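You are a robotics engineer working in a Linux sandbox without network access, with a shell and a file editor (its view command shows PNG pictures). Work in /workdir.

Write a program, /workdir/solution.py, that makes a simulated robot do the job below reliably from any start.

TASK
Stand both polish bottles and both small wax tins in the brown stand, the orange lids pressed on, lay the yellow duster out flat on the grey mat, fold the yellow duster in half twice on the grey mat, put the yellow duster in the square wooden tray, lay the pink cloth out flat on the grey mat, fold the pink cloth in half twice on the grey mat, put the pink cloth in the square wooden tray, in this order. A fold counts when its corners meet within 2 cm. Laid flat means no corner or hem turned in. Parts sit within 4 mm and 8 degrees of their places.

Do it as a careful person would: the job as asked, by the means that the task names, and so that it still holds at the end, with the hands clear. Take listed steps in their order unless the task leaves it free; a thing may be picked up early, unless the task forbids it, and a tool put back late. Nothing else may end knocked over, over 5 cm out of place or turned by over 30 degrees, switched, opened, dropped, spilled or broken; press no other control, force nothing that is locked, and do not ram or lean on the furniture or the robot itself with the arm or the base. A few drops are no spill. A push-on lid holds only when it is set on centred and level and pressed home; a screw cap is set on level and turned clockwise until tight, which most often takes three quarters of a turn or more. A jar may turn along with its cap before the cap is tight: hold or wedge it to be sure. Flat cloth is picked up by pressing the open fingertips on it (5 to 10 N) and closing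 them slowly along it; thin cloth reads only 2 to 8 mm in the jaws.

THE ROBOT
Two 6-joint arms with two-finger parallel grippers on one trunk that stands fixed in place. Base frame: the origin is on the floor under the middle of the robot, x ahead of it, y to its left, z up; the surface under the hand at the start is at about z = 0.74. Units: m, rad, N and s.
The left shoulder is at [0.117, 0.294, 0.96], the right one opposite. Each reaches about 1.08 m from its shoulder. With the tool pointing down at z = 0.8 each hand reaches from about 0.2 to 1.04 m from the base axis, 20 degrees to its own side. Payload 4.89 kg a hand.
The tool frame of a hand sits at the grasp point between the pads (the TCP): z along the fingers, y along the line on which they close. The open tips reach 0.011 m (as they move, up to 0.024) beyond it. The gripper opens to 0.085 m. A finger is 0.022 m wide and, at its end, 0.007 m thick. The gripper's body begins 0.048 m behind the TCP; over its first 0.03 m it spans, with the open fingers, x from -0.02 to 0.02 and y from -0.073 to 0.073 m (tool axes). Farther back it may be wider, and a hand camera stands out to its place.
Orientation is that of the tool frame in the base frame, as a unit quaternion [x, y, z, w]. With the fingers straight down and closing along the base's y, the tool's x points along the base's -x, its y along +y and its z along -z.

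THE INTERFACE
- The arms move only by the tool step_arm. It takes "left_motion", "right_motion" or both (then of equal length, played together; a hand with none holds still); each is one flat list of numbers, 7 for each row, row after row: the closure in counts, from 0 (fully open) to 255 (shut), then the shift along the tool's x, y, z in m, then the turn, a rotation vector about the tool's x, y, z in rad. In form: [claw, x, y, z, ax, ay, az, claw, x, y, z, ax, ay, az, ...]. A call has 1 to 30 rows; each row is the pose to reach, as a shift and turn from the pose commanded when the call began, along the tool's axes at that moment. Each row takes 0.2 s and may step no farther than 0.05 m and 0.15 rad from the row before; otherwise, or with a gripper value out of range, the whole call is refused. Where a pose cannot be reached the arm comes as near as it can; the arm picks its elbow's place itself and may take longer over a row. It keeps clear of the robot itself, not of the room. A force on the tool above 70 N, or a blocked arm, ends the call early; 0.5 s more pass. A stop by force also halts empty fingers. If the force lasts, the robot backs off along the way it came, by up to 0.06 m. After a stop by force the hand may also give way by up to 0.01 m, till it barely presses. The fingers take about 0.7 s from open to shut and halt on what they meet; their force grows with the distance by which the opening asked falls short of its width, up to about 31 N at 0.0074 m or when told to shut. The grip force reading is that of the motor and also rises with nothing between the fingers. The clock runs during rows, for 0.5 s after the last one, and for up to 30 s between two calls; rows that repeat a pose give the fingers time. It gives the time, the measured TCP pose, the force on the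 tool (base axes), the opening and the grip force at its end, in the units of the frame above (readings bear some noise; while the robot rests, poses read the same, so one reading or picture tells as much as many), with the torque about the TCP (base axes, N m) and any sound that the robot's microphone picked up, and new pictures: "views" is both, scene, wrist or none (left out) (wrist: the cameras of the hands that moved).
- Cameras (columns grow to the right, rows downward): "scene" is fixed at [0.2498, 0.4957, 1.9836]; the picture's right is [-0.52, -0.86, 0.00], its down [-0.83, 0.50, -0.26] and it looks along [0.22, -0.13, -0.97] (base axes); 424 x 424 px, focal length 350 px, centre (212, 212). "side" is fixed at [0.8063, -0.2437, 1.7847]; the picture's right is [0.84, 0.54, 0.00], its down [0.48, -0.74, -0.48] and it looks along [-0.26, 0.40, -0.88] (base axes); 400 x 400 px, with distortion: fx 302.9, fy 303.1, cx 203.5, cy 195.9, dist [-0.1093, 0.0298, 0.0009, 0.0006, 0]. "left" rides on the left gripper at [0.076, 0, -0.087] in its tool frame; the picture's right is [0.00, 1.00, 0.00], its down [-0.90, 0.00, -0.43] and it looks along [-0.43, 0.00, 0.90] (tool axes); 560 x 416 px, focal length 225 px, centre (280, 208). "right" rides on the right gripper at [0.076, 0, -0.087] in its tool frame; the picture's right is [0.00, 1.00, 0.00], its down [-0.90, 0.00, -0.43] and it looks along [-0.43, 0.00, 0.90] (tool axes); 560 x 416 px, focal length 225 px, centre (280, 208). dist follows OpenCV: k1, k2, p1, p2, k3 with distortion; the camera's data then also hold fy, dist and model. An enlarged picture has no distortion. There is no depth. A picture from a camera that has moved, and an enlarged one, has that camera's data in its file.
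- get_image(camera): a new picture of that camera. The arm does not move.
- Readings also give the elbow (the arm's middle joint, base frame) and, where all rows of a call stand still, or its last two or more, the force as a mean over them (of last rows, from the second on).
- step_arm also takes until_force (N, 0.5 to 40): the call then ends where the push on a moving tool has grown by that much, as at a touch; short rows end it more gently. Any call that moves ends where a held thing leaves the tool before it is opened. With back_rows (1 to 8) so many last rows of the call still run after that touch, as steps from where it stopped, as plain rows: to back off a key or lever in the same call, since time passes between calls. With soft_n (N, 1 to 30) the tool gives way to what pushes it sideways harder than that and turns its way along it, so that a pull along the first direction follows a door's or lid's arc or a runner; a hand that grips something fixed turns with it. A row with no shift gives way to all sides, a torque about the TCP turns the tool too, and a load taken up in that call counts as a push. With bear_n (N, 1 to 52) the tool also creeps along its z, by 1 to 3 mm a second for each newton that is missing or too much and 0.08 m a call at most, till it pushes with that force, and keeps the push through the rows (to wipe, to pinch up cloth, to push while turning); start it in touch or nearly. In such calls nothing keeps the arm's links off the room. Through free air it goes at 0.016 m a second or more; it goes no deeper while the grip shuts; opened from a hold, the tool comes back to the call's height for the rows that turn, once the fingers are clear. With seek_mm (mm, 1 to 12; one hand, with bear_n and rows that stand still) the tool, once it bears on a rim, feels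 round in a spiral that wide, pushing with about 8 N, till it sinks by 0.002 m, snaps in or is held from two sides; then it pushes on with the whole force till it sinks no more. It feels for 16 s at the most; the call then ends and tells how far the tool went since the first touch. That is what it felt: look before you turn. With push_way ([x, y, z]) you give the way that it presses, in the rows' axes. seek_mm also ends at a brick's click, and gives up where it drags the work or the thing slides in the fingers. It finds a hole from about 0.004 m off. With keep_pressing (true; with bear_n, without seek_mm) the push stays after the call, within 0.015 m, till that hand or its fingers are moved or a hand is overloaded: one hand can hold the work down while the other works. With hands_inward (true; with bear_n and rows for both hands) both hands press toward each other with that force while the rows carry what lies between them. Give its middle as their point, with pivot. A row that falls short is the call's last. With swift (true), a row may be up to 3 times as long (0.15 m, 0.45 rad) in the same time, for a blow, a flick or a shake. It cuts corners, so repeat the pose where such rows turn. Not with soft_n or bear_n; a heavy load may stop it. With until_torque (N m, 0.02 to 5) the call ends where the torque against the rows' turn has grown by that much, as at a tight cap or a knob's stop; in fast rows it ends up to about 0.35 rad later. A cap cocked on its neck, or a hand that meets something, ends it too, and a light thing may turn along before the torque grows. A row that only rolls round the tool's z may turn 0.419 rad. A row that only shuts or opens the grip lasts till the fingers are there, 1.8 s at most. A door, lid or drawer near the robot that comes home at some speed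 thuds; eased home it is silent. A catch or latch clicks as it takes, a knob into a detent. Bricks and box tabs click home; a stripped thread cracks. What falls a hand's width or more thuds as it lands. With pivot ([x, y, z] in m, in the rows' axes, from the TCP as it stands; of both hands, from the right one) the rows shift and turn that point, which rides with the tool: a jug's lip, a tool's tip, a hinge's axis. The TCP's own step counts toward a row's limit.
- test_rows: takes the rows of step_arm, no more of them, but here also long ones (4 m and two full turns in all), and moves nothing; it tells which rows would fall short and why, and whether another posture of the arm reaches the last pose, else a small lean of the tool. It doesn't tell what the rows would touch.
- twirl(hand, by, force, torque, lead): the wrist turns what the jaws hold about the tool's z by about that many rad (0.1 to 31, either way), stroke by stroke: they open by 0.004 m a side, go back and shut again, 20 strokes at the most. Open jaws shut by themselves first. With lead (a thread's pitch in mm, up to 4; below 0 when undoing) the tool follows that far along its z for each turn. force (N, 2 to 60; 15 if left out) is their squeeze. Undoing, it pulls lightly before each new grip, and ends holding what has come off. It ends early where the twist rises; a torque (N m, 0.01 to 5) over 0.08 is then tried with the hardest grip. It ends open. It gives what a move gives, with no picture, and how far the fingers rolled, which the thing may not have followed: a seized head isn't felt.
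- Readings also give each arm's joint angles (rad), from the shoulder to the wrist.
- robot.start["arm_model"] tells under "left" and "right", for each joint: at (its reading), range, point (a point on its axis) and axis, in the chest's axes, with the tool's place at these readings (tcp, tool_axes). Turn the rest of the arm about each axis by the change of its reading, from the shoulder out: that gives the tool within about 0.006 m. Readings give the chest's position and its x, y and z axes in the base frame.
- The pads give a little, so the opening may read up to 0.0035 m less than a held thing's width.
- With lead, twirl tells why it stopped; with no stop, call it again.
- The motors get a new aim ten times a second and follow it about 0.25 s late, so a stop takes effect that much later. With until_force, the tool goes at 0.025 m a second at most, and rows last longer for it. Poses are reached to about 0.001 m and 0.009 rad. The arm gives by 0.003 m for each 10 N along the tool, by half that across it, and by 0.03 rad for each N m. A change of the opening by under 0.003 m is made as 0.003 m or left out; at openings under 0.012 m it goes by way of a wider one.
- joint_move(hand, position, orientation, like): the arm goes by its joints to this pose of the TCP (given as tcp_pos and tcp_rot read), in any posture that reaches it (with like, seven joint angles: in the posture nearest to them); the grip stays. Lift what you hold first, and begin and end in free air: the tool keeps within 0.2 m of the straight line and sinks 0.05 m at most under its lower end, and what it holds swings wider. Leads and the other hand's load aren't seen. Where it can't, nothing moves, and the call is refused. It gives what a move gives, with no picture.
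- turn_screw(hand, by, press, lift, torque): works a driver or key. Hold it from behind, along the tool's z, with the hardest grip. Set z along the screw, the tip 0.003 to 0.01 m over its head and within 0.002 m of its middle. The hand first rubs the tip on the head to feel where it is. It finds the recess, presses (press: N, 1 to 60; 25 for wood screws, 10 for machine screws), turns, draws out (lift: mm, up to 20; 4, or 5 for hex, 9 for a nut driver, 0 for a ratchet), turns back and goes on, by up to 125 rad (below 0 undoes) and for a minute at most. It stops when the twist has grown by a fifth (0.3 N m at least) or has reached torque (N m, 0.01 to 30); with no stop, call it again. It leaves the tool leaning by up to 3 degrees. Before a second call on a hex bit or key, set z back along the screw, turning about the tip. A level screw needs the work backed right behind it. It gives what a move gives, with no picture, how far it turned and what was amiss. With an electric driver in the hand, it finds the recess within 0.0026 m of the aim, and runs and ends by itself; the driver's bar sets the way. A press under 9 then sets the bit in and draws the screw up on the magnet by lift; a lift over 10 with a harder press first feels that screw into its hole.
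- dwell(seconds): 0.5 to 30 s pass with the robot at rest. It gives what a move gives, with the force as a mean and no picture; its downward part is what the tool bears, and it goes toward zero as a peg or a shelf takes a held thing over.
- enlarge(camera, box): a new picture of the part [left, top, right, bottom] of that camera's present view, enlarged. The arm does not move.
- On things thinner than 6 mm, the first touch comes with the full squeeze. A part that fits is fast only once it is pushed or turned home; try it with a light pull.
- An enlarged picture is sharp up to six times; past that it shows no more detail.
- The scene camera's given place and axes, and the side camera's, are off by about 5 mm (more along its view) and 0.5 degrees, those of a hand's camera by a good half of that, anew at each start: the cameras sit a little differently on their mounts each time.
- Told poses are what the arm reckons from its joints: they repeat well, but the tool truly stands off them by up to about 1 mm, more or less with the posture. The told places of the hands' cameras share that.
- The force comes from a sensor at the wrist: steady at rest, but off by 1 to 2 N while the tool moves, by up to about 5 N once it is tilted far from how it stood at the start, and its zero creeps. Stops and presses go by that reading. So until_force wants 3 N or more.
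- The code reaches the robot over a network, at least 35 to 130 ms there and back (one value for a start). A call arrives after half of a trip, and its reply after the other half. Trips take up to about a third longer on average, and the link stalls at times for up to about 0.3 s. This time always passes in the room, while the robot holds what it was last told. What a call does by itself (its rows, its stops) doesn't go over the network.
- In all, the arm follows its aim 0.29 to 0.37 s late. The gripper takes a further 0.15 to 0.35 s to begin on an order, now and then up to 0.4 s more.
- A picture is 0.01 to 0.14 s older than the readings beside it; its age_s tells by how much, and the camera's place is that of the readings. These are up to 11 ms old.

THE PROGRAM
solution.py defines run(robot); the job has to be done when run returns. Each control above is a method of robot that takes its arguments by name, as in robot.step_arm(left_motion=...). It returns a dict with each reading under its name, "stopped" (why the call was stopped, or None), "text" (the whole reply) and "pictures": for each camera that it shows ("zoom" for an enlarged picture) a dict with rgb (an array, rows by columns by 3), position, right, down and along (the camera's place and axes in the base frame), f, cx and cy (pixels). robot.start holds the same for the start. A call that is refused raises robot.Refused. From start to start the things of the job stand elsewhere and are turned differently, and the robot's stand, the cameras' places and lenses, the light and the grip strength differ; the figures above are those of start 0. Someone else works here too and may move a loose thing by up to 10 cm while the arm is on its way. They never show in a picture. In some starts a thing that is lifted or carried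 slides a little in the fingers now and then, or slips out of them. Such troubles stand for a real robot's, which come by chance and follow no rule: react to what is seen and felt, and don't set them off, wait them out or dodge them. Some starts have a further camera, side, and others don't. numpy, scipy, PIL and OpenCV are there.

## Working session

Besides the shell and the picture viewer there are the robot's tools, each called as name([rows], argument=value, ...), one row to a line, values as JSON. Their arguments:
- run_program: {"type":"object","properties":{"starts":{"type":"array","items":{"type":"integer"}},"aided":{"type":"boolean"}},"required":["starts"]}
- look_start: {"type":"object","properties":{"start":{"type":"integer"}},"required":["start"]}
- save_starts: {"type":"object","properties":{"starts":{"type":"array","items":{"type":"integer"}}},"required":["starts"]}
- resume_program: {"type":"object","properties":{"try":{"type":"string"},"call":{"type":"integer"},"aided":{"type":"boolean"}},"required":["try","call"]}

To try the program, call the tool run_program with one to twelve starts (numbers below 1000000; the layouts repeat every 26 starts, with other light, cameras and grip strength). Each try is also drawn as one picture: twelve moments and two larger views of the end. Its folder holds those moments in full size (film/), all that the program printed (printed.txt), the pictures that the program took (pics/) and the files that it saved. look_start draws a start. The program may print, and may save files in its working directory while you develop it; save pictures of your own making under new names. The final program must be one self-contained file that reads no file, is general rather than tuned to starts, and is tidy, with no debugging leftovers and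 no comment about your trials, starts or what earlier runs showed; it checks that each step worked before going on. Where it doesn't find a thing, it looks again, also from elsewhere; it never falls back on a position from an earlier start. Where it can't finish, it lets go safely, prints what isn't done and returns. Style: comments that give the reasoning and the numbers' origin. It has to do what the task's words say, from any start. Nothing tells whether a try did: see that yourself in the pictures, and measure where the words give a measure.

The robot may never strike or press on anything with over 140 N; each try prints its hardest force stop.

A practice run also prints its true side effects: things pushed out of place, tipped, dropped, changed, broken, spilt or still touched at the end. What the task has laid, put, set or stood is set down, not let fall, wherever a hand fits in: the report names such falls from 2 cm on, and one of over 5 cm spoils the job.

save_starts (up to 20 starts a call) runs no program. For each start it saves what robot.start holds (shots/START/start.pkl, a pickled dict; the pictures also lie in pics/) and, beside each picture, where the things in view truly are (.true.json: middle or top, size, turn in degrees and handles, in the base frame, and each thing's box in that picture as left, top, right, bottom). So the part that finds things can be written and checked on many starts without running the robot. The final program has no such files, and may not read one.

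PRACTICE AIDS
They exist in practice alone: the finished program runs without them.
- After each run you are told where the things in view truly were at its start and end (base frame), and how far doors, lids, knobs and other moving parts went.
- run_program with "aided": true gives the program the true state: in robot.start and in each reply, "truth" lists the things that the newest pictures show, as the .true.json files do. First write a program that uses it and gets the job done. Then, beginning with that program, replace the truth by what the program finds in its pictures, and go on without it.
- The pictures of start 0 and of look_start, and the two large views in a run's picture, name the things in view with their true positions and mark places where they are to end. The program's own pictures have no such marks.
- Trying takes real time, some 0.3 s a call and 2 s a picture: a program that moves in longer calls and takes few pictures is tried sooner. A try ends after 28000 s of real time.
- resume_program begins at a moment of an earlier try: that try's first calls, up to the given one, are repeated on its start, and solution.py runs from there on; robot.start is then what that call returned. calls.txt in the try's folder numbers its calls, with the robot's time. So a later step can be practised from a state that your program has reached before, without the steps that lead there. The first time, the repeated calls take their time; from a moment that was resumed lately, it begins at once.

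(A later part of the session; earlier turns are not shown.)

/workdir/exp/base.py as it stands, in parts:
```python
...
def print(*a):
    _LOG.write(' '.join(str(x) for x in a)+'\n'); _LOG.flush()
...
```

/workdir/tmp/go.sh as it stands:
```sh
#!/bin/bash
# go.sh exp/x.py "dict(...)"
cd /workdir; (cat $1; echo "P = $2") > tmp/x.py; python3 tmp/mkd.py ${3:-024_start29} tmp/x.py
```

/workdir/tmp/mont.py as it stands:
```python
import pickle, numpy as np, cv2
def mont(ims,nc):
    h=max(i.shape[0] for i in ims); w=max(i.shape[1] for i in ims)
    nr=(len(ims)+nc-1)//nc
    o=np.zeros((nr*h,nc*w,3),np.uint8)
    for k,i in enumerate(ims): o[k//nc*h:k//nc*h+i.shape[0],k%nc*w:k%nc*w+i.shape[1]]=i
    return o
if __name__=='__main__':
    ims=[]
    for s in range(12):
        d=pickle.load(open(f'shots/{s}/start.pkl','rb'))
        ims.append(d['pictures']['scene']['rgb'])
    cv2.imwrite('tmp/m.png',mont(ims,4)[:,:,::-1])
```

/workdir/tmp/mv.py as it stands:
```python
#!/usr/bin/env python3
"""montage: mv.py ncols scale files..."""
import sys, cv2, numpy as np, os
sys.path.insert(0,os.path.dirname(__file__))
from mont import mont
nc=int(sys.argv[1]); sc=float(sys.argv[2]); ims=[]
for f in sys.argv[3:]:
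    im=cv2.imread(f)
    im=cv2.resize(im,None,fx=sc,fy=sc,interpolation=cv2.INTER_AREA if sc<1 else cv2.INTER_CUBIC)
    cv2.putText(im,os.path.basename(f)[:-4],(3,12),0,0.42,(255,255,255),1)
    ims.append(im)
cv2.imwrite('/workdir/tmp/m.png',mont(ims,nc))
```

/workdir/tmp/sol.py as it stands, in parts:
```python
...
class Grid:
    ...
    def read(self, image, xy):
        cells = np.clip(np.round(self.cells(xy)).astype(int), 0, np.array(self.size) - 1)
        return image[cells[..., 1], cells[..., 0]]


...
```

```bash
cd /workdir && cat src/50_scan.py
```

```text
# ---------------------------------------------------------------------------------------------
# Seeing a cloth: its outline and its height, from several views of one hand camera
# ---------------------------------------------------------------------------------------------
@dataclass(frozen=True)
class Fabric:
    name: str

    def colour(self, red, blue, light):
        """By log colour ratios against the mat. Where the pink one's stripes cross it is nearly
        neutral, but twice as bright as the mat."""
        if self is YELLOW:
            return (blue < -0.55) & (red > 0.03) & (red < -0.45 * blue)
        return (red > np.where(light > 0.45, 0.035, 0.11)) & (blue > -0.085)


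YELLOW, PINK = Fabric('yellow duster'), Fabric('pink cloth')
SHORT, LONG = 0.293, 0.315      # the sides of either cloth, measured in pictures of it lying flat
STEP = 0.002        # spacing of the points of an outline


def sweep_heights(views, cloths, grid, levels):
    """For each cell the level on which the views' fine textures agree best, and how well.

    The cloth's edge and its shadow would drown the weave, so the texture is taken apart from them.
    """
    grains = []
    for view, cloth in zip(views, cloths):
        sizes = np.array([0.00078, 0.0033]) * view.lens[0, 0] / (view.place[2] - levels[0])     # the weave's, in pixels
        grains.append((view.grain(cloth, *sizes) + view.grain(~cloth, *sizes)) * view.free())
    scores = []
    for z in levels:
        maps = [grid.draw(view, grain, z) for view, grain in zip(views, grains)]
        joint, apart = sum(maps) ** 2, sum(m * m for m in maps)
        ratios = [cv2.GaussianBlur(joint, (0, 0), window) / (cv2.GaussianBlur(apart, (0, 0), window) + 0.05)
                  for window in np.array([0.0025, 0.006]) / grid.cell]
        scores.append((sum(ratios) / 2 - 1) / (len(views) - 1))
    scores = np.array(scores)
    best = np.clip(scores.argmax(axis=0), 1, len(levels) - 2)
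    samples = [np.take_along_axis(scores, (best + k)[None], 0)[0] for k in (-1, 0, 1)]
    return np.interp(best + peak_shift(*samples), np.arange(len(levels)), levels), samples[1]


def largest_patch(mask):
    """The largest connected part of a mask, with its holes filled, and its contour in cells."""
    mask = cv2.morphologyEx(mask.astype(np.uint8), cv2.MORPH_OPEN, np.ones((3, 3), np.uint8))
    contours = cv2.findContours(mask, cv2.RETR_EXTERNAL, cv2.CHAIN_APPROX_NONE)[0]
    if not contours:
        raise Trouble('the cloth is not in view')
    contour = max(contours, key=cv2.contourArea)
    return cv2.drawContours(np.zeros_like(mask), [contour], 0, 1, -1) > 0, contour[:, 0]


@dataclass
class Corner:
    """A tip of the outline. merit, 0 to 1, tells how much it looks like a bare corner of the cloth."""
    index: int
    xy: np.ndarray
    arms: tuple     # the ways that the outline takes from here, forward and backward
    angle: float
    merit: float


def crossing(a, b):
    """Where two lines meet, each given as a point and a direction."""
    normals = np.array([across(a[1]), across(b[1])])
    return np.linalg.lstsq(normals, [normals[0] @ a[0], normals[1] @ b[0]], rcond=None)[0]


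class Hem:
    """One of the four sides of a cloth that lies more or less open, or of a folded one."""

    def __init__(self, points, rim):
        self.points, self.rim = points, rim
        core = np.float32(points[len(points) // 8:-(len(points) // 8)] * 1000)
        line = cv2.fitLine(core, cv2.DIST_L1, 0, 0.01, 0.01).ravel().astype(float)
        self.along = line[:2] * np.sign(line[:2] @ (points[-1] - points[0]))
        self.inward = across(self.along)
        self.line = (line[2:] / 1000, self.along)

    def join(self, before, after):
        """Its ends are where its line meets those of its neighbours."""
        self.ends = np.array([crossing(before.line, self.line), crossing(self.line, after.line)])
        self.length = dist(*self.ends)
        self.middle = self.ends.mean(axis=0)

    def at(self, run):
        """The point of the outline that far along from the first end."""
        return self.points[np.argmin(np.abs((self.points - self.ends[0]) @ self.along - run))]


class Scan:
    """The cloth as it lies. The outline runs anticlockwise; rim is the height just inside it."""

    def __init__(self, views, grey, fabric, centre, half, floor=MAT_Z):
        self.views, self.grey, self.fabric = views, grey, fabric
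        self.grid = grid = Grid(centre, half, 0.001)
        levels = floor + np.r_[np.arange(-0.006, 0.03, 0.001), np.arange(0.03, 0.07, 0.0015)]
        cloths = [cv2.morphologyEx(fabric.colour(*view.chroma(grey)).astype(np.uint8), cv2.MORPH_CLOSE,
                                   np.ones((3, 3), np.uint8)) > 0 for view in views]
        z, self.trust = sweep_heights(views, cloths, grid, levels)
        z = cv2.medianBlur(z.astype(np.float32), 5)
        seen = [grid.draw(view, view.free(), z) for view in views]
        votes = sum(s * grid.draw(view, np.float32(cloth), z) for view, cloth, s in zip(views, cloths, seen))
        self.mask, contour = largest_patch(cv2.GaussianBlur(votes / np.maximum(sum(seen), 1), (0, 0), 1) > 0.55)
        self.photo = grid.draw(views[0], views[0].rgb, z)  # dev
        self.area = self.mask.sum() * grid.cell ** 2
        self.middle = grid.points()[self.mask].mean(axis=0)
        self.height = z - self.ground(z, floor)
        self.trace(contour)
        self.corners = self.find_corners()

    def ground(self, z, floor):
        """The bare surface round the cloth as the cameras see it, so that their errors cancel."""
        gap = cv2.distanceTransform((~self.mask).astype(np.uint8), cv2.DIST_L2, 3) * self.grid.cell
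        bare = (gap > 0.012) & (gap < 0.05) & (self.trust > 0.5) & (np.abs(z - floor) < 0.005)
        if bare.sum() < 2000:
            return floor
        terms = np.dstack([self.grid.points() - self.middle, np.ones(z.shape)])
        fit = least_squares(lambda c: terms[bare][::7] @ c - z[bare][::7], [0, 0, floor], loss='cauchy', f_scale=0.001)
        return terms @ fit.x

    def trace(self, contour):
        line = self.grid.xy(contour[::-1] if cv2.contourArea(contour, oriented=True) < 0 else contour)
        line = sum(np.roll(line, k, axis=0) for k in range(-2, 3)) / 5
        line = np.vstack([line, line[:1]])
        run = np.r_[0, np.cumsum(np.linalg.norm(np.diff(line, axis=0), axis=1))]
        marks = np.arange(0, run[-1] - STEP / 2, STEP)
        self.outline = np.column_stack([np.interp(marks, run, line[:, k]) for k in (0, 1)])
        chord = np.roll(self.outline, -4, axis=0) - np.roll(self.outline, 4, axis=0)
        self.inward = across(chord.T).T / np.linalg.norm(chord, axis=1, keepdims=True)
        self.rim, self.band = self.inside(0.004, 0.012), self.inside(0.008, 0.024)

    def inside(self, near, far):
        """For each point of the outline, the cloth's height between two distances inward."""
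        heights = np.median([self.grid.read(self.height, self.outline + depth * self.inward)
                             for depth in np.linspace(near, far, 5)], axis=0)
        return np.median([np.roll(heights, k) for k in range(-3, 4)], axis=0)

    def stretch(self, start, count, values=None):
        """count points of the outline (or their values) from start on; backward if count < 0."""
        values = self.outline if values is None else values
        return values[(start + np.sign(count) * np.arange(abs(count))) % len(values)]

    def find_corners(self):
        ahead, behind = (np.roll(self.outline, -k, axis=0) - self.outline for k in (9, -9))
        angles = (bearing(behind.T) - bearing(ahead.T)) % (2 * np.pi)
        least = np.min([np.roll(angles, k) for k in range(-8, 9)], axis=0)
        corners = []
        for index in np.flatnonzero((angles == least) & (angles < 2.5)):
            arms, wobble, lines = [], 0, []
            for sense in (1, -1):
                points = self.stretch(index + 3 * sense, 15 * sense)
                arm = unit(points[-4:].mean(axis=0) - points[:4].mean(axis=0))
                wobble = max(wobble, np.ptp(points @ across(arm)))
                arms.append(arm)
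                lines.append((points.mean(axis=0), arm))
            angle = (bearing(arms[1]) - bearing(arms[0])) % (2 * np.pi)
            meet = crossing(*lines)
            blunt = dist(meet, self.outline[index])
            rim = np.percentile(self.stretch(index - 14, 29, self.rim), 80)
            # A bare corner is square, sharp, straight-sided and lies low; a fold stands over 10 mm high.
            doubt = np.array([(abs(angle - np.pi / 2) - 0.12) / 0.3, (blunt - 0.004) / 0.005,
                              (wobble - 0.002) / 0.004, (rim - 0.004) / 0.005])
            merit = float(np.exp(-np.sum(np.maximum(doubt, 0) ** 2)))
            corners.append(Corner(index, meet if blunt < 0.005 else self.outline[index], tuple(arms), angle, merit))
        return corners

    @cached_property
    def hems(self):
        """The outline cut into four, anticlockwise, at its farthest points along the diagonals."""
        tilt = np.radians(cv2.minAreaRect(np.float32(self.outline * 1000))[2])
        cuts = [int(np.argmax(self.outline @ way(tilt + (k + 0.5) * np.pi / 2))) for k in range(4)]
        counts = np.maximum((np.roll(cuts, -1) - cuts) % len(self.outline), 12) + 1
        hems = [Hem(self.stretch(cut, n), self.stretch(cut, n, self.rim)) for cut, n in zip(cuts, counts)]
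        for k, hem in enumerate(hems):
            hem.join(hems[k - 1], hems[(k + 1) % 4])
        return hems

    def lack(self, corner):
        """How far the outline stays from a point where there should be a corner."""
        return np.linalg.norm(self.outline - corner, axis=1).min()

    def peak(self, near, radius):
        """The cloth's greatest height round a point, bar the highest tenth, which may be noise."""
        inside = self.mask & (np.linalg.norm(self.grid.points() - near, axis=2) < radius) & (self.trust > 0.3)
        return np.percentile(self.height[inside], 90) if inside.any() else 0.0

    def picture(self, truth=None, marks=()):  # dev
        a = self.photo[:, :, ::-1].copy()  # dev
        b = cv2.applyColorMap(np.clip((self.height + 0.002) / 0.024 * 255, 0, 255).astype('u1'), cv2.COLORMAP_TURBO)  # dev
        b[~self.mask] //= 3  # dev
        px = lambda p: tuple(int(round(x)) for x in self.grid.cells(np.array(p)[:2]))  # dev
        for p, r in zip(self.outline, self.rim):  # dev
            cv2.circle(a, px(p), 0, (0, 255, 0) if r < 0.005 else (255, 255, 0) if r < 0.008 else (0, 0, 255), -1)  # dev
        for c in self.corners:  # dev
            cv2.putText(a, '%d' % (c.merit * 99), px(c.xy), 0, 0.45, (255, 255, 255), 1)  # dev
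        for i, p in enumerate(truth['own_corners'] if truth else []):  # dev
            cv2.circle(b, px(p), 5, (255, 255, 255), 1); cv2.putText(b, '%d' % i, px(np.array(p)[:2] + 0.005), 0, 0.45, (255, 255, 255), 1)  # dev
        for p, d in marks:  # dev
            cv2.line(a, px(p - d), px(p + d), (255, 0, 0), 2)  # dev
        pad = lambda m: cv2.copyMakeBorder(m, *[max(0, x) for n in m.shape[:2] for x in ((520 - n) // 2, 520 - n - (520 - n) // 2)], 0)[:520, :520]  # dev
        return np.vstack([pad(a), pad(b)])  # dev


@dataclass
class Flaw:
    """A place where a flat cloth would reach, and how far inward of it the cloth really begins."""
    xy: np.ndarray
    inward: np.ndarray
    depth: float
    offset: np.ndarray      # from the cloth's middle

    def among(self, treated):
        """Whether it has been treated before and has not got much better since."""
        same = [old for old in treated if old.inward @ self.inward > 0.8 and dist(old.offset, self.offset) < 0.06]
        return bool(same) and self.depth > min(old.depth for old in same) - 0.009


class Sheet:
    """The rectangle that the cloth would cover if all of it lay flat.

    Where the cloth is short, either of two opposite sides could be the one that is turned in. A
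    true hem lies lower than a fold, and a side that has been ironed in vain is likelier a true hem.
    """

    def __init__(self, scan, ironed=()):
        self.scan = scan
        trust = 1 / (1 + (np.maximum(scan.band, 0) / 0.007) ** 2)
        trust *= 1 + 0.35 * np.any([scan.inward @ flaw.inward > 0.9 for flaw in ironed], axis=0)
        best = -np.inf
        sides = np.array([SHORT, LONG])
        for hem, half, anchor in itertools.product(scan.hems, (sides / 2, sides[::-1] / 2), np.ndindex(2, 2)):
            axes = np.array([hem.along, hem.inward])
            local = scan.outline @ axes.T
            low, high = np.percentile(local, [6, 94], axis=0)
            middle = np.where(anchor, high - half, low + half)
            out = (np.abs(local - middle) - half).max(axis=1)
            score = trust @ np.exp(-(out / 0.004) ** 2) - 2 * np.sum(out > 0.007)
            if score > best:
                best, self.axes, self.half, self.middle, self.beyond = score, axes, half, middle @ axes, out.max()

    def clip(self, xy, margin):
        return self.middle + np.clip(self.axes @ (xy - self.middle), margin - self.half, self.half - margin) @ self.axes

    def flaws(self, ironed):
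        """Deepest first, 7 cm apart. A corner that is turned in is short by 14 mm or more, a hem
        by 20 mm. One that has been ironed may still curl up, and be short by up to 15 mm."""
        runs = np.linspace(-1, 1, 13)
        spots = {(a, b) for run in runs for end in (-1, 1) for a, b in ((run, end), (end, run))}
        found = []
        for spot in sorted(spots):
            xy = self.middle + (self.half * spot) @ self.axes
            edge = self.scan.outline[np.argmin(np.linalg.norm(self.scan.outline - xy, axis=1))]
            flaw = Flaw(xy, unit(edge - xy), dist(edge, xy), xy - self.middle)
            limit = 0.0155 if any(dist(old.offset, flaw.offset) < 0.05 for old in ironed) else 0.012
            if flaw.depth > limit and not self.scan.grid.read(self.scan.mask, xy):
                found.append(flaw)
        flaws = []
        for flaw in sorted(found, key=lambda flaw: -flaw.depth):
            if all(dist(flaw.xy + flaw.depth * flaw.inward, other.xy + other.depth * other.inward) > 0.07 for other in flaws):
                flaws.append(flaw)
        return flaws
```

```bash
cd /workdir && tmp/go.sh exp/e7.py "dict(open=(0.5735,0.3068),closed=(0.580,0.4618),gap=0.046,force=18,stop=0.018,ease=0.008,ic=0.036,io=0.014)" 037_start113; cat src/10_arms.py | sed -n 1,160p
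```

```text
# ---------------------------------------------------------------------------------------------
# Arm geometry
#
# A pose is six numbers: x, y, z, yaw, lean_x, lean_y. The tool points down, is turned by yaw and
# then leaned so that the fingers point along the lean vector by its length in rad. At yaw 0 the
# jaws close along y and the camera is on the robot's side. Straight blends of such poses never
# wind the wrist past its stop, as blends of quaternions might.
# ---------------------------------------------------------------------------------------------
DOWN = np.diag([-1.0, 1.0, -1.0])
# Link lengths, read off robot.start["arm_model"].
SHOULDER = {hand: np.array([0.06, 0.42 * SIDE[hand], 0.96]) for hand in HANDS}
UPPER_ARM, FOREARM, INSET, WRIST, TOOL = 0.425, 0.392, 0.134, 0.0997, 0.2422
SPAN = (0.23, 0.803)    # shoulder to wrist: clear of the shoulder, and 2 % short of a straight arm
ROLL_LIMIT = 2.95       # the last joint stops at 3.05
# Balls (x, y, z, radius; tool axes) that cover fingers, knuckles, body, camera, cable box, wrist.
TOOL_BALLS = np.array([[0, 0, -0.01, 0.022], [0, 0.025, -0.055, 0.03], [0, -0.025, -0.055, 0.03],
                       [0, 0, -0.10, 0.043], [0.085, 0, -0.11, 0.035], [-0.05, 0, -0.11, 0.033],
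                       [0, 0, -0.15, 0.045], [0, 0, -0.20, 0.045], [0, 0, -0.242, 0.05],
                       [0, 0, -0.275, 0.045]])


def pose(xy, z, yaw=0.0, lean=(0.0, 0.0)):
    return np.array([xy[0], xy[1], z, yaw, lean[0], lean[1]], float)


def raised(q, by):
    return q + np.array([0, 0, by, 0, 0, 0])


def shifted(poses, xy):
    return np.asarray(poses) + np.r_[xy, 0, 0, 0, 0]


def at_height(q, z):
    return raised(q, z - q[2])


def frames(poses):
    """The tool's axes (as columns) for each pose."""
    q = np.atleast_2d(poses)
    zero = np.zeros(len(q))
    lean = Rotation.from_rotvec(np.column_stack([q[:, 5], -q[:, 4], zero]))
    return (lean * Rotation.from_rotvec(np.column_stack([zero, zero, q[:, 3]]))).as_matrix() @ DOWN


def heading(hand, xy):
    """Bearing of the arm's plane when its wrist is over xy; the wrist sits INSET off that plane."""
    d = np.asarray(xy)[..., :2] - SHOULDER[hand][:2]
    inset = np.arcsin(np.minimum(1, INSET / np.linalg.norm(d, axis=-1)))
    return np.arctan2(d[..., 1], d[..., 0]) + SIDE[hand] * inset


class Posture:
    """Elbow-up inverse kinematics for a list of poses, with the arm as a chain of balls."""
    RADII = np.r_[TOOL_BALLS[:, 3], [0.047] * 11, [0.068] * 3, [0.062] * 5]

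    def __init__(self, hand, poses):
        self.shoulder = SHOULDER[hand]
        self.q = q = np.atleast_2d(poses)
        self.axes = axes = frames(q)
        self.wrist = q[:, :3] - TOOL * axes[:, :, 2]
        psi = heading(hand, self.wrist)
        self.ahead = np.column_stack([np.cos(psi), np.sin(psi), 0 * psi])
        normal = np.column_stack([-np.sin(psi), np.cos(psi), 0 * psi])
        self.outward = SIDE[hand] * normal
        link = np.cross(axes[:, :, 2], normal)
        self.link = link / np.linalg.norm(link, axis=1, keepdims=True)
        self.reach = self.wrist - WRIST * self.link + INSET * self.outward - self.shoulder
        self.span = np.linalg.norm(self.reach, axis=1)
        self.rough_roll = psi - q[:, 3]

    @cached_property
    def roll(self):
        x, z = self.axes[:, :, 0], self.axes[:, :, 2]
        roll = np.arctan2(np.sum(np.cross(x, self.link) * z, axis=1), -np.sum(self.link * x, axis=1))
        return self.rough_roll + wrap(roll - self.rough_roll)

    @cached_property
    def centres(self):
        """Of the balls: tool, two wrist links, forearm, elbow and upper arm."""
        bend = (UPPER_ARM ** 2 + self.span ** 2 - FOREARM ** 2) / (2 * UPPER_ARM * self.span)
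        rise = np.arctan2(self.reach[:, 2], np.sum(self.reach * self.ahead, axis=1)) + np.arccos(np.clip(bend, -1, 1))
        upper = UPPER_ARM * (np.cos(rise)[:, None] * self.ahead + np.sin(rise)[:, None] * [0, 0, 1])
        elbow = self.shoulder + upper
        balls = [self.q[:, :3] + self.axes @ ball[:3] for ball in TOOL_BALLS]
        balls += [self.wrist - t * self.link for t in (0.05, 0.1, 0.125)]
        balls += [self.wrist - WRIST * self.link + t * self.outward for t in (0.06, 0.12, 0.16)]
        balls += [elbow + t * (self.reach - upper) for t in (0.17, 0.33, 0.5, 0.67, 0.83)]
        balls += [elbow - t * self.outward for t in (0.0, 0.08, 0.15)]
        balls += [elbow - INSET * self.outward - t * upper for t in (0.2, 0.4, 0.6, 0.8, 1.0)]
        return np.stack(balls, axis=1)

    def in_reach(self):
        return (self.span > SPAN[0]) & (self.span < SPAN[1]) & (np.abs(self.roll) < ROLL_LIMIT)

    def room(self, corner, boxes=()):
        """Clearance to the two walls that meet at corner, to boxes and, fingers aside, to the bench."""
        gaps = [(corner - self.centres[:, :, :2]).min(axis=2) - self.RADII,
                self.centres[:, 3:, 2] - self.RADII[3:] - TABLE_Z]
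        for low, high in boxes:
            outside = np.maximum(np.maximum(low - self.centres, self.centres - high), 0)
            gaps.append(np.linalg.norm(outside, axis=2) - self.RADII)
        return np.hstack(gaps).min(axis=1)

    def gap_to(self, other):
        """Clearance to the other arm, pose by pose (either may hold a single pose)."""
        d = np.linalg.norm(self.centres[:, :, None] - other.centres[:, None], axis=-1)
        return (d - self.RADII[:, None] - self.RADII).min(axis=(1, 2))


def tip_reach(gap):
    """How far the fingertips reach beyond the TCP: they swing on links of 0.057."""
    return np.sqrt(0.057 ** 2 - (gap / 2 - 0.006) ** 2) - 0.0327


def backed(poses, by):
    """The poses drawn back along the fingers: from where the tips are to be to where the TCP is."""
    q = np.array(poses, float)
    q[..., :3] -= by * frames(q)[:, :, 2].reshape(q[..., :3].shape)
    return q


def within_reach(hand, poses, back=0.0):
    """The poses, each leaned along the arm by the least angle that brings it into reach.

    With back, they give a point that far beyond the TCP, and the TCP's poses are returned.
    """
    q = np.array(np.atleast_2d(poses), float)
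    ahead = way(heading(hand, q)).T
    for _ in range(45):
        span = Posture(hand, backed(q, back)).span
        step = 0.02 * ((span > SPAN[1] - 0.003).astype(float) - (span < SPAN[0] + 0.003))
        if not step.any():
            break
        q[:, 4:6] += step[:, None] * ahead
    return backed(q if np.ndim(poses) == 2 else q[0], back)


def blend(paths, step=0.045):
    """Fills in waypoints, for all hands alike, till each step is short enough for one row."""
    paths = {hand: np.array(path, float) for hand, path in paths.items()}
    dense = {hand: [] for hand in paths}
    for i in range(1, len(next(iter(paths.values())))):
        count = 1
        for path in paths.values():
            d = path[i] - path[i - 1]
            turn = abs(d[3]) + np.hypot(d[4], d[5])
            count = max(count, int(np.ceil(max(np.linalg.norm(d[:3]) / step, turn / 0.14))))
        for hand, path in paths.items():
            dense[hand] += list(np.linspace(path[i - 1], path[i], count + 1)[1:])
    return {hand: np.array(rows) for hand, rows in dense.items()}


def thin_out(path, step):
    """Waypoints along the same path, evenly spaced; a radian of turn counts as 0.15 m."""
    path = np.array(path)
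    run = np.r_[0, np.cumsum(np.linalg.norm(np.diff(path[:, :4], axis=0) * [1, 1, 1, 0.15], axis=1))]
    marks = np.linspace(0, run[-1], int(run[-1] / step) + 2)
    return np.column_stack([np.interp(marks, run, column) for column in path.T])
```

resume_program(try="037_start113", call=267, aided=true)

```text
start 113: the program ran to its end; ended at 491 s after 22 calls; force stops 0; side effects: none; picture: runs/039_start113/film.png
truly, at the start (base frame, m): small wax tin middle [0.36, 0.072, 0.758], turned 33.0 degrees; polish bottle middle [0.481, 0.022, 0.783], turned -169.0 degrees; small wax tin middle [0.563, 0.095, 0.758], turned -160.0 degrees; polish bottle middle [0.541, -0.034, 0.783], turned -99.0 degrees; orange tin lid middle [0.469, 0.096, 0.747], turned 127.0 degrees; orange tin lid middle [0.432, -0.102, 0.747], turned 65.0 degrees; yellow duster middle [0.475, 0.861, 0.761], its own corners [[0.472, 0.739, 0.743], [0.523, 0.826, 0.741], [0.427, 0.95, 0.755], [0.488, 0.778, 0.763]], 19% lying open; grey mat top [0.655, 0.405, 0.742], turned -90.0 degrees; cloth tray top [0.831, -0.023, 0.747], turned -90.0 degrees; pink cloth middle [0.726, 0.82, 0.763], its own corners [[0.723, 0.935, 0.751], [0.726, 0.842, 0.741], [0.691, 0.797, 0.767], [0.702, 0.894, 0.742]], 24% lying open; brown polish stand middle [0.64, -0.006, 0.755], turned -90.0 degrees; square wooden tray middle [0.831, -0.023, 0.757], turned -90.0 degrees
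truly, at the end (base frame, m): small wax tin middle [0.641, 0.086, 0.772], turned 33.0 degrees; polish bottle middle [0.641, -0.048, 0.797], turned -170.0 degrees; small wax tin middle [0.641, 0.016, 0.772], turned -82.0 degrees; polish bottle middle [0.64, -0.106, 0.797], turned -103.0 degrees; orange tin lid middle [0.642, 0.016, 0.787], turned 125.0 degrees; orange tin lid middle [0.641, 0.086, 0.786], turned 68.0 degrees; yellow duster middle [0.62, 0.358, 0.747], its own corners [[0.563, 0.275, 0.743], [0.561, 0.285, 0.747], [0.544, 0.291, 0.753], [0.551, 0.279, 0.743]], 26% lying open; grey mat top [0.655, 0.405, 0.742], turned -90.0 degrees; cloth tray top [0.831, -0.023, 0.747], turned -90.0 degrees; pink cloth middle [0.726, 0.82, 0.763], its own corners [[0.723, 0.935, 0.751], [0.726, 0.842, 0.741], [0.691, 0.797, 0.767], [0.702, 0.894, 0.742]], 24% lying open; brown polish stand middle [0.64, -0.006, 0.755], turned -90.0 degrees; square wooden tray middle [0.831, -0.023, 0.757], turned -90.0 degrees
```

```bash
cd /workdir && cat runs/039_start113/log.txt; python3 tmp/mv.py 4 0.75 runs/039_start113/snap_*.png
```

```text
  plans 24 1.33
{'open': (0.5735, 0.3068), 'closed': (0.58, 0.4618), 'gap': 0.046, 'force': 18, 'stop': 0.018, 'ease': 0.008, 'ic': 0.036, 'io': 0.014} [1. 0.] {'left': array([ 0.578,  0.426,  0.742, -1.613, -0.015, -0.35 ]), 'right': array([0.574, 0.321, 0.742, 1.529, 0.015, 0.35 ])}
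@ pressed 470.3 [0.0464, 0.0468] [2.6, 3.3] [0.7399, 0.7397] [[146, -70, 5], [-147, -60, 5], [-153, -53, 6], [142, -60, 3]]
@ tent 472.9 [0.0168, 0.0164] [3.4, 3.5] [0.7428, 0.7423] [[137, -70, 2], [-132, -60, 2], [-139, -53, 3], [134, -60, 0]]
@ shut 479.5 [0.0048, 0.0076] [10.0, 30.5] [0.7439, 0.7426] [[136, -64, 2], [-122, -59, 1], [-134, -53, 4], [132, -54, 0]]
@ lifted 481.1 [0.0027, 0.0071] [3.6, 29.6] [0.767, 0.7651] [[129, -68, -21], [-114, -58, -22], [-127, -52, -19], [126, -58, -23]]
@ up 484.2 [0.0027, 0.0071] [3.5, 29.5] [0.9304, 0.9294] [[25, -61, -131], [1, -56, -114], [-5, -52, -132], [14, -65, -132]]
@ laid 487.8 [0.0027, 0.0071] [3.8, 29.7] [0.7567, 0.7579] [[-111, -74, -14], [-112, -64, -10], [-129, -59, -4], [-123, -70, -14]]
@ gone 490.6 [0.0359, 0.0359] [0.1, 0.0] [0.8274, 0.8283] [[-110, -74, -85], [-112, -64, -81], [-129, -58, -75], [-122, -70, -85]]
```

View /workdir/tmp/m.png

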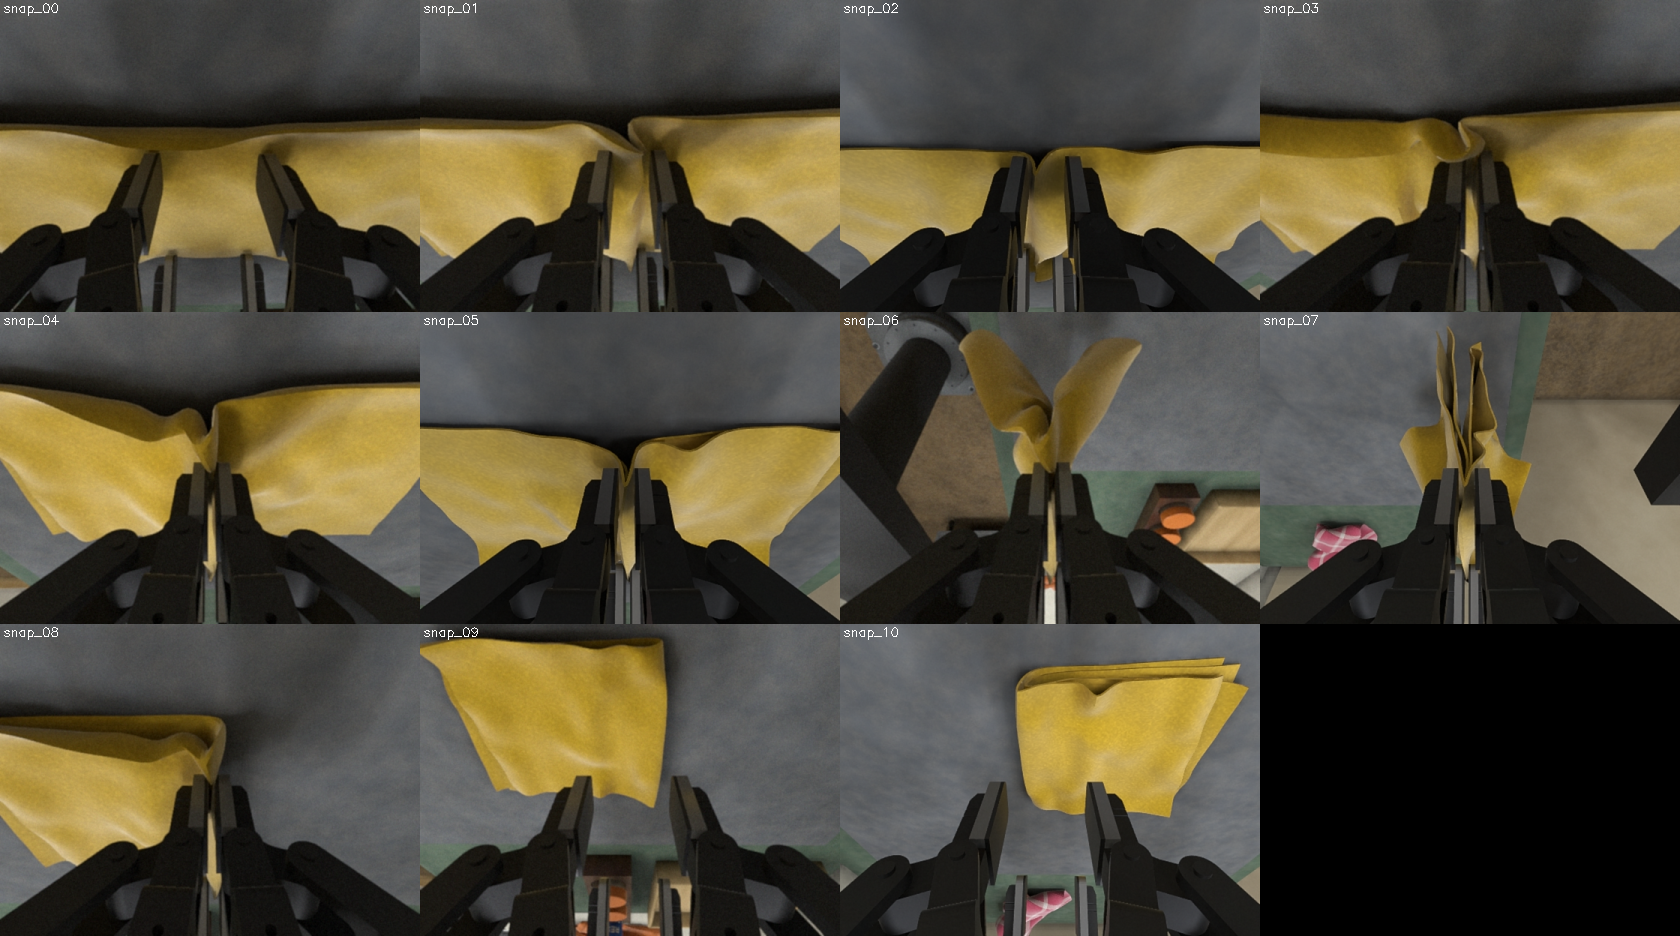

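```bash
cd /workdir && cat tmp/f2.py; cat > tmp/f4.py <<'E'
import sys,glob,re,ast,numpy as np
for d in sorted(glob.glob('runs/%s_*'%sys.argv[1])):
    L=open(d+'/log.txt').read().split('\n')
    for i,l in enumerate(L):
        if l.startswith('FOLD1'):
            pull=np.array([float(x) for x in re.search(r'\[(.*?)\]',l)[1].split()])
            prev=next(x for x in L[i::-1] if x.startswith('scan'))
            nxt=next((x for x in L[i:] if x.startswith('scan')),None)
            if not nxt or '[[' not in nxt: continue
            c=np.array(ast.literal_eval(nxt[nxt.index('[['):]))
            D=np.linalg.norm(c[:,None]-c,axis=2)
            prs=[(0,1),(3,2)] if max(D[0,1],D[2,3])<max(D[1,2],D[0,3]) else [(0,3),(1,2)]
            R=np.array([[*pull,0],[-pull[1],pull[0],0],[0,0,1]])
            out=[]
            for a,b in prs:
                if c[a,2]<c[b,2]: a,b=b,a
                out.append((R@(c[a]-c[b])*1000).round().astype(int).tolist())
            c0=np.array(ast.literal_eval(prev[prev.index('[['):]))
            print(d[-3:],prev.split()[1:3],re.search('open \S+',prev)[0],'z0',((c0[:,2]-.742)*1000).round().astype(int).tolist(),'top-bottom (along pull, across, z)',out, l.split()[1:4])
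E
python3 tmp/f4.py 037
```

```text
import glob,re,sys,ast,numpy as np
for d in sorted(glob.glob('runs/%s_*'%sys.argv[1])):
    L=open(d+'/log.txt').read().split('\n')
    for i,l in enumerate(L):
        if l.startswith(sys.argv[2]):
            prev=[x for x in L[:i] if x.startswith('scan')][-1].split()
            j=i+1; blk=[]
            while j<len(L) and not L[j].startswith('scan'): blk.append(L[j]); j+=1
            if j>=len(L): continue
            nx=L[j].split()
            def at(tag):
                x=[b for b in blk if b.startswith('    @ '+tag)]
                return x[0].split(tag)[1].replace(' ','') if x else ''
            gaps=[re.findall(r'\(([\d.e-]+), ',b) for b in blk if b.startswith('  lifted')]
            print(d[-3:],prev[1]+prev[2],'E1',prev[10],'->',nx[10],nx[12],' '.join(l.split()[1:3]),re.search(r'\] (-?[\d.]+) ',l)[1],gaps and gaps[0],'up',at('up'),'laid',at('laid'))
108 ['y', '4'] open 0.98 z0 [5, 4, 2, 1] top-bottom (along pull, across, z) [[6, -2, 0], [-11, 3, 1]] ['0.251', 'span', '0.268']
108 ['p', '22'] open 0.98 z0 [10, 10, 16, 18] top-bottom (along pull, across, z) [[9, -5, 24], [6, -10, 19]] ['0.255', 'span', '0.269']
109 ['y', '7'] open 0.98 z0 [7, 4, 1, 1] top-bottom (along pull, across, z) [[-7, 4, 7], [-4, 11, 4]] ['0.252', 'span', '0.266']
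109 ['y', '25'] open 0.97 z0 [4, 2, 20, 19] top-bottom (along pull, across, z) [[-12, 9, 1], [1, 20, 22]] ['0.242', 'span', '0.283']
109 ['y', '38'] open 0.97 z0 [10, 12, 1, 1] top-bottom (along pull, across, z) [[17, -16, 13], [8, 4, 0]] ['0.243', 'span', '0.285']
109 ['y', '42'] open 0.99 z0 [10, 10, 1, 1] top-bottom (along pull, across, z) [[4, -4, 1], [9, -2, 0]] ['0.253', 'span', '0.262']
110 ['y', '9'] open 0.99 z0 [1, 1, 14, 7] top-bottom (along pull, across, z) [[-9, -1, 1], [4, 1, 19]] ['0.243', 'span', '0.286']
110 ['y', '13'] open 0.99 z0 [7, 10, 1, 1] top-bottom (along pull, across, z) [[-14, 8, 20], [-18, -2, 7]] ['0.242', 'span', '0.283']
110 ['y', '17'] open 0.98 z0 [7, 1, 1, 1] top-bottom (along pull, across, z) [[-12, 12, 6], [6, -9, 1]] ['0.252', 'span', '0.266']
110 ['y', '27'] open 0.98 z0 [1, 12, 11, 15] top-bottom (along pull, across, z) [[23, 4, 1], [7, 5, 20]] ['0.242', 'span', '0.286']
110 ['y', '29'] open 0.98 z0 [1, 12, 11, 16] top-bottom (along pull, across, z) [[-16, -21, 1], [-5, -14, 12]] ['0.254', 'span', '0.264']
110 ['y', '43'] open 0.98 z0 [19, 1, 1, 1] top-bottom (along pull, across, z) [[-9, 11, 14], [-14, 1, 0]] ['0.253', 'span', '0.267']
111 ['y', '10'] open 0.97 z0 [1, 1, 1, 6] top-bottom (along pull, across, z) [[-10, 2, 0], [-4, 4, 10]] ['0.243', 'span', '0.285']
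111 ['y', '15'] open 0.98 z0 [7, 7, 1, 2] top-bottom (along pull, across, z) [[-19, -5, 9], [17, 8, 0]] ['0.244', 'span', '0.277']
111 ['y', '51'] open 0.99 z0 [1, 1, 1, 6] top-bottom (along pull, across, z) [[4, -6, 4], [13, 6, 3]] ['0.253', 'span', '0.262']
112 ['y', '8'] open 1.00 z0 [2, 12, 1, 9] top-bottom (along pull, across, z) [[-7, 2, 0], [-1, 13, 11]] ['0.253', 'span', '0.265']
112 ['y', '20'] open 0.98 z0 [1, 1, 10, 1] top-bottom (along pull, across, z) [[3, 14, 2], [-5, -4, 10]] ['0.253', 'span', '0.262']
112 ['y', '25'] open 0.98 z0 [5, 1, 8, 5] top-bottom (along pull, across, z) [[5, 11, 2], [-5, -4, 7]] ['0.253', 'span', '0.264']
112 ['y', '39'] open 0.97 z0 [3, 6, 15, 1] top-bottom (along pull, across, z) [[23, 11, 7], [3, 0, 13]] ['0.242', 'span', '0.281']
113 ['y', '4'] open 0.98 z0 [1, 1, 1, 1] top-bottom (along pull, across, z) [[-10, -4, 2], [-7, -6, 0]] ['0.253', 'span', '0.261']
113 ['y', '26'] open 0.99 z0 [1, 16, 14, 17] top-bottom (along pull, across, z) [[-6, -2, 1], [-1, 14, 19]] ['0.254', 'span', '0.264']
113 ['y', '31'] open 0.99 z0 [1, 17, 13, 13] top-bottom (along pull, across, z) [[-1, 5, 8], [-24, 15, 16]] ['0.252', 'span', '0.268']
113 ['y', '41'] open 0.99 z0 [3, 14, 11, 15] top-bottom (along pull, across, z) [[-18, -15, 5], [0, -10, 14]] ['0.244', 'span', '0.281']
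113 ['y', '46'] open 1.00 z0 [1, 13, 10, 18] top-bottom (along pull, across, z) [[-3, 17, 12], [-21, 18, 11]] ['0.254', 'span', '0.261']
114 ['y', '9'] open 0.98 z0 [1, 1, 1, 15] top-bottom (along pull, across, z) [[-29, 11, 1], [0, 4, 12]] ['0.242', 'span', '0.286']
114 ['y', '26'] open 0.96 z0 [5, 17, 10, 4] top-bottom (along pull, across, z) [[-11, -1, 1], [-6, 14, 20]] ['0.253', 'span', '0.259']
114 ['y', '28'] open 1.00 z0 [1, 15, 9, 5] top-bottom (along pull, across, z) [[-4, 1, 0], [-4, 14, 15]] ['0.253', 'span', '0.267']
115 ['y', '4'] open 1.00 z0 [1, 1, 9, 1] top-bottom (along pull, across, z) [[-12, -3, 0], [-11, -11, 0]] ['0.243', 'span', '0.283']
115 ['y', '9'] open 0.98 z0 [1, 1, 12, 1] top-bottom (along pull, across, z) [[-7, 6, 0], [-7, 7, 2]] ['0.251', 'span', '0.269']
115 ['y', '15'] open 0.98 z0 [12, 5, 10, 1] top-bottom (along pull, across, z) [[-24, -1, 9], [-9, 0, 0]] ['0.243', 'span', '0.28']
115 ['y', '17'] open 0.98 z0 [13, 3, 4, 1] top-bottom (along pull, across, z) [[-21, -3, 11], [9, 2, 1]] ['0.242', 'span', '0.282']
115 ['y', '20'] open 0.98 z0 [16, 7, 7, 1] top-bottom (along pull, across, z) [[-32, 18, 11], [-9, -4, 0]] ['0.244', 'span', '0.283']
115 ['y', '29'] open 0.99 z0 [17, 15, 8, 1] top-bottom (along pull, across, z) [[-54, 30, 12], [5, 8, 3]] ['0.244', 'span', '0.283']
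116 ['y', '5'] open 0.97 z0 [1, 1, 14, 1] top-bottom (along pull, across, z) [[4, -10, 2], [-4, 3, 10]] ['0.253', 'span', '0.26']
116 ['y', '14'] open 0.98 z0 [1, 7, 11, 1] top-bottom (along pull, across, z) [[-6, -4, 1], [-9, 8, 8]] ['0.251', 'span', '0.262']
117 ['y', '4'] open 1.00 z0 [12, 1, 1, 1] top-bottom (along pull, across, z) [[-11, 5, 13], [2, 6, 1]] ['0.252', 'span', '0.264']
117 ['y', '8'] open 0.99 z0 [7, 2, 1, 7] top-bottom (along pull, across, z) [[-38, -34, 3], [3, -3, 4]] ['0.253', 'span', '0.264']
117 ['y', '14'] open 0.99 z0 [5, 3, 1, 24] top-bottom (along pull, across, z) [[-4, 11, 0], [3, 30, 21]] ['0.245', 'span', '0.281']
117 ['y', '29'] open 0.98 z0 [5, 9, 16, 1] top-bottom (along pull, across, z) [[3, -4, 0], [-13, -8, 22]] ['0.253', 'span', '0.262']
117 ['y', '32'] open 1.00 z0 [4, 9, 15, 1] top-bottom (along pull, across, z) [[-18, -11, 0], [-11, -10, 0]] ['0.243', 'span', '0.287']
117 ['y', '38'] open 0.98 z0 [12, 8, 13, 7] top-bottom (along pull, across, z) [[-11, 9, 10], [-11, -3, 21]] ['0.254', 'span', '0.259']
118 ['y', '6'] open 0.98 z0 [1, 10, 1, 1] top-bottom (along pull, across, z) [[13, -3, 1], [-12, -4, 0]] ['0.241', 'span', '0.285']
118 ['y', '22'] open 0.98 z0 [15, 1, 1, 10] top-bottom (along pull, across, z) [[-6, -6, 13], [-7, -3, 5]] ['0.254', 'span', '0.262']
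118 ['y', '30'] open 0.99 z0 [15, 13, 5, 11] top-bottom (along pull, across, z) [[-11, -2, 9], [-14, -1, 7]] ['0.244', 'span', '0.286']/workdir/tmp/f4.py:19: SyntaxWarning: invalid escape sequence '\S'
  print(d[-3:],prev.split()[1:3],re.search('open \S+',prev)[0],'z0',((c0[:,2]-.742)*1000).round().astype(int).tolist(),'top-bottom (along pull, across, z)',out, l.split()[1:4])
```

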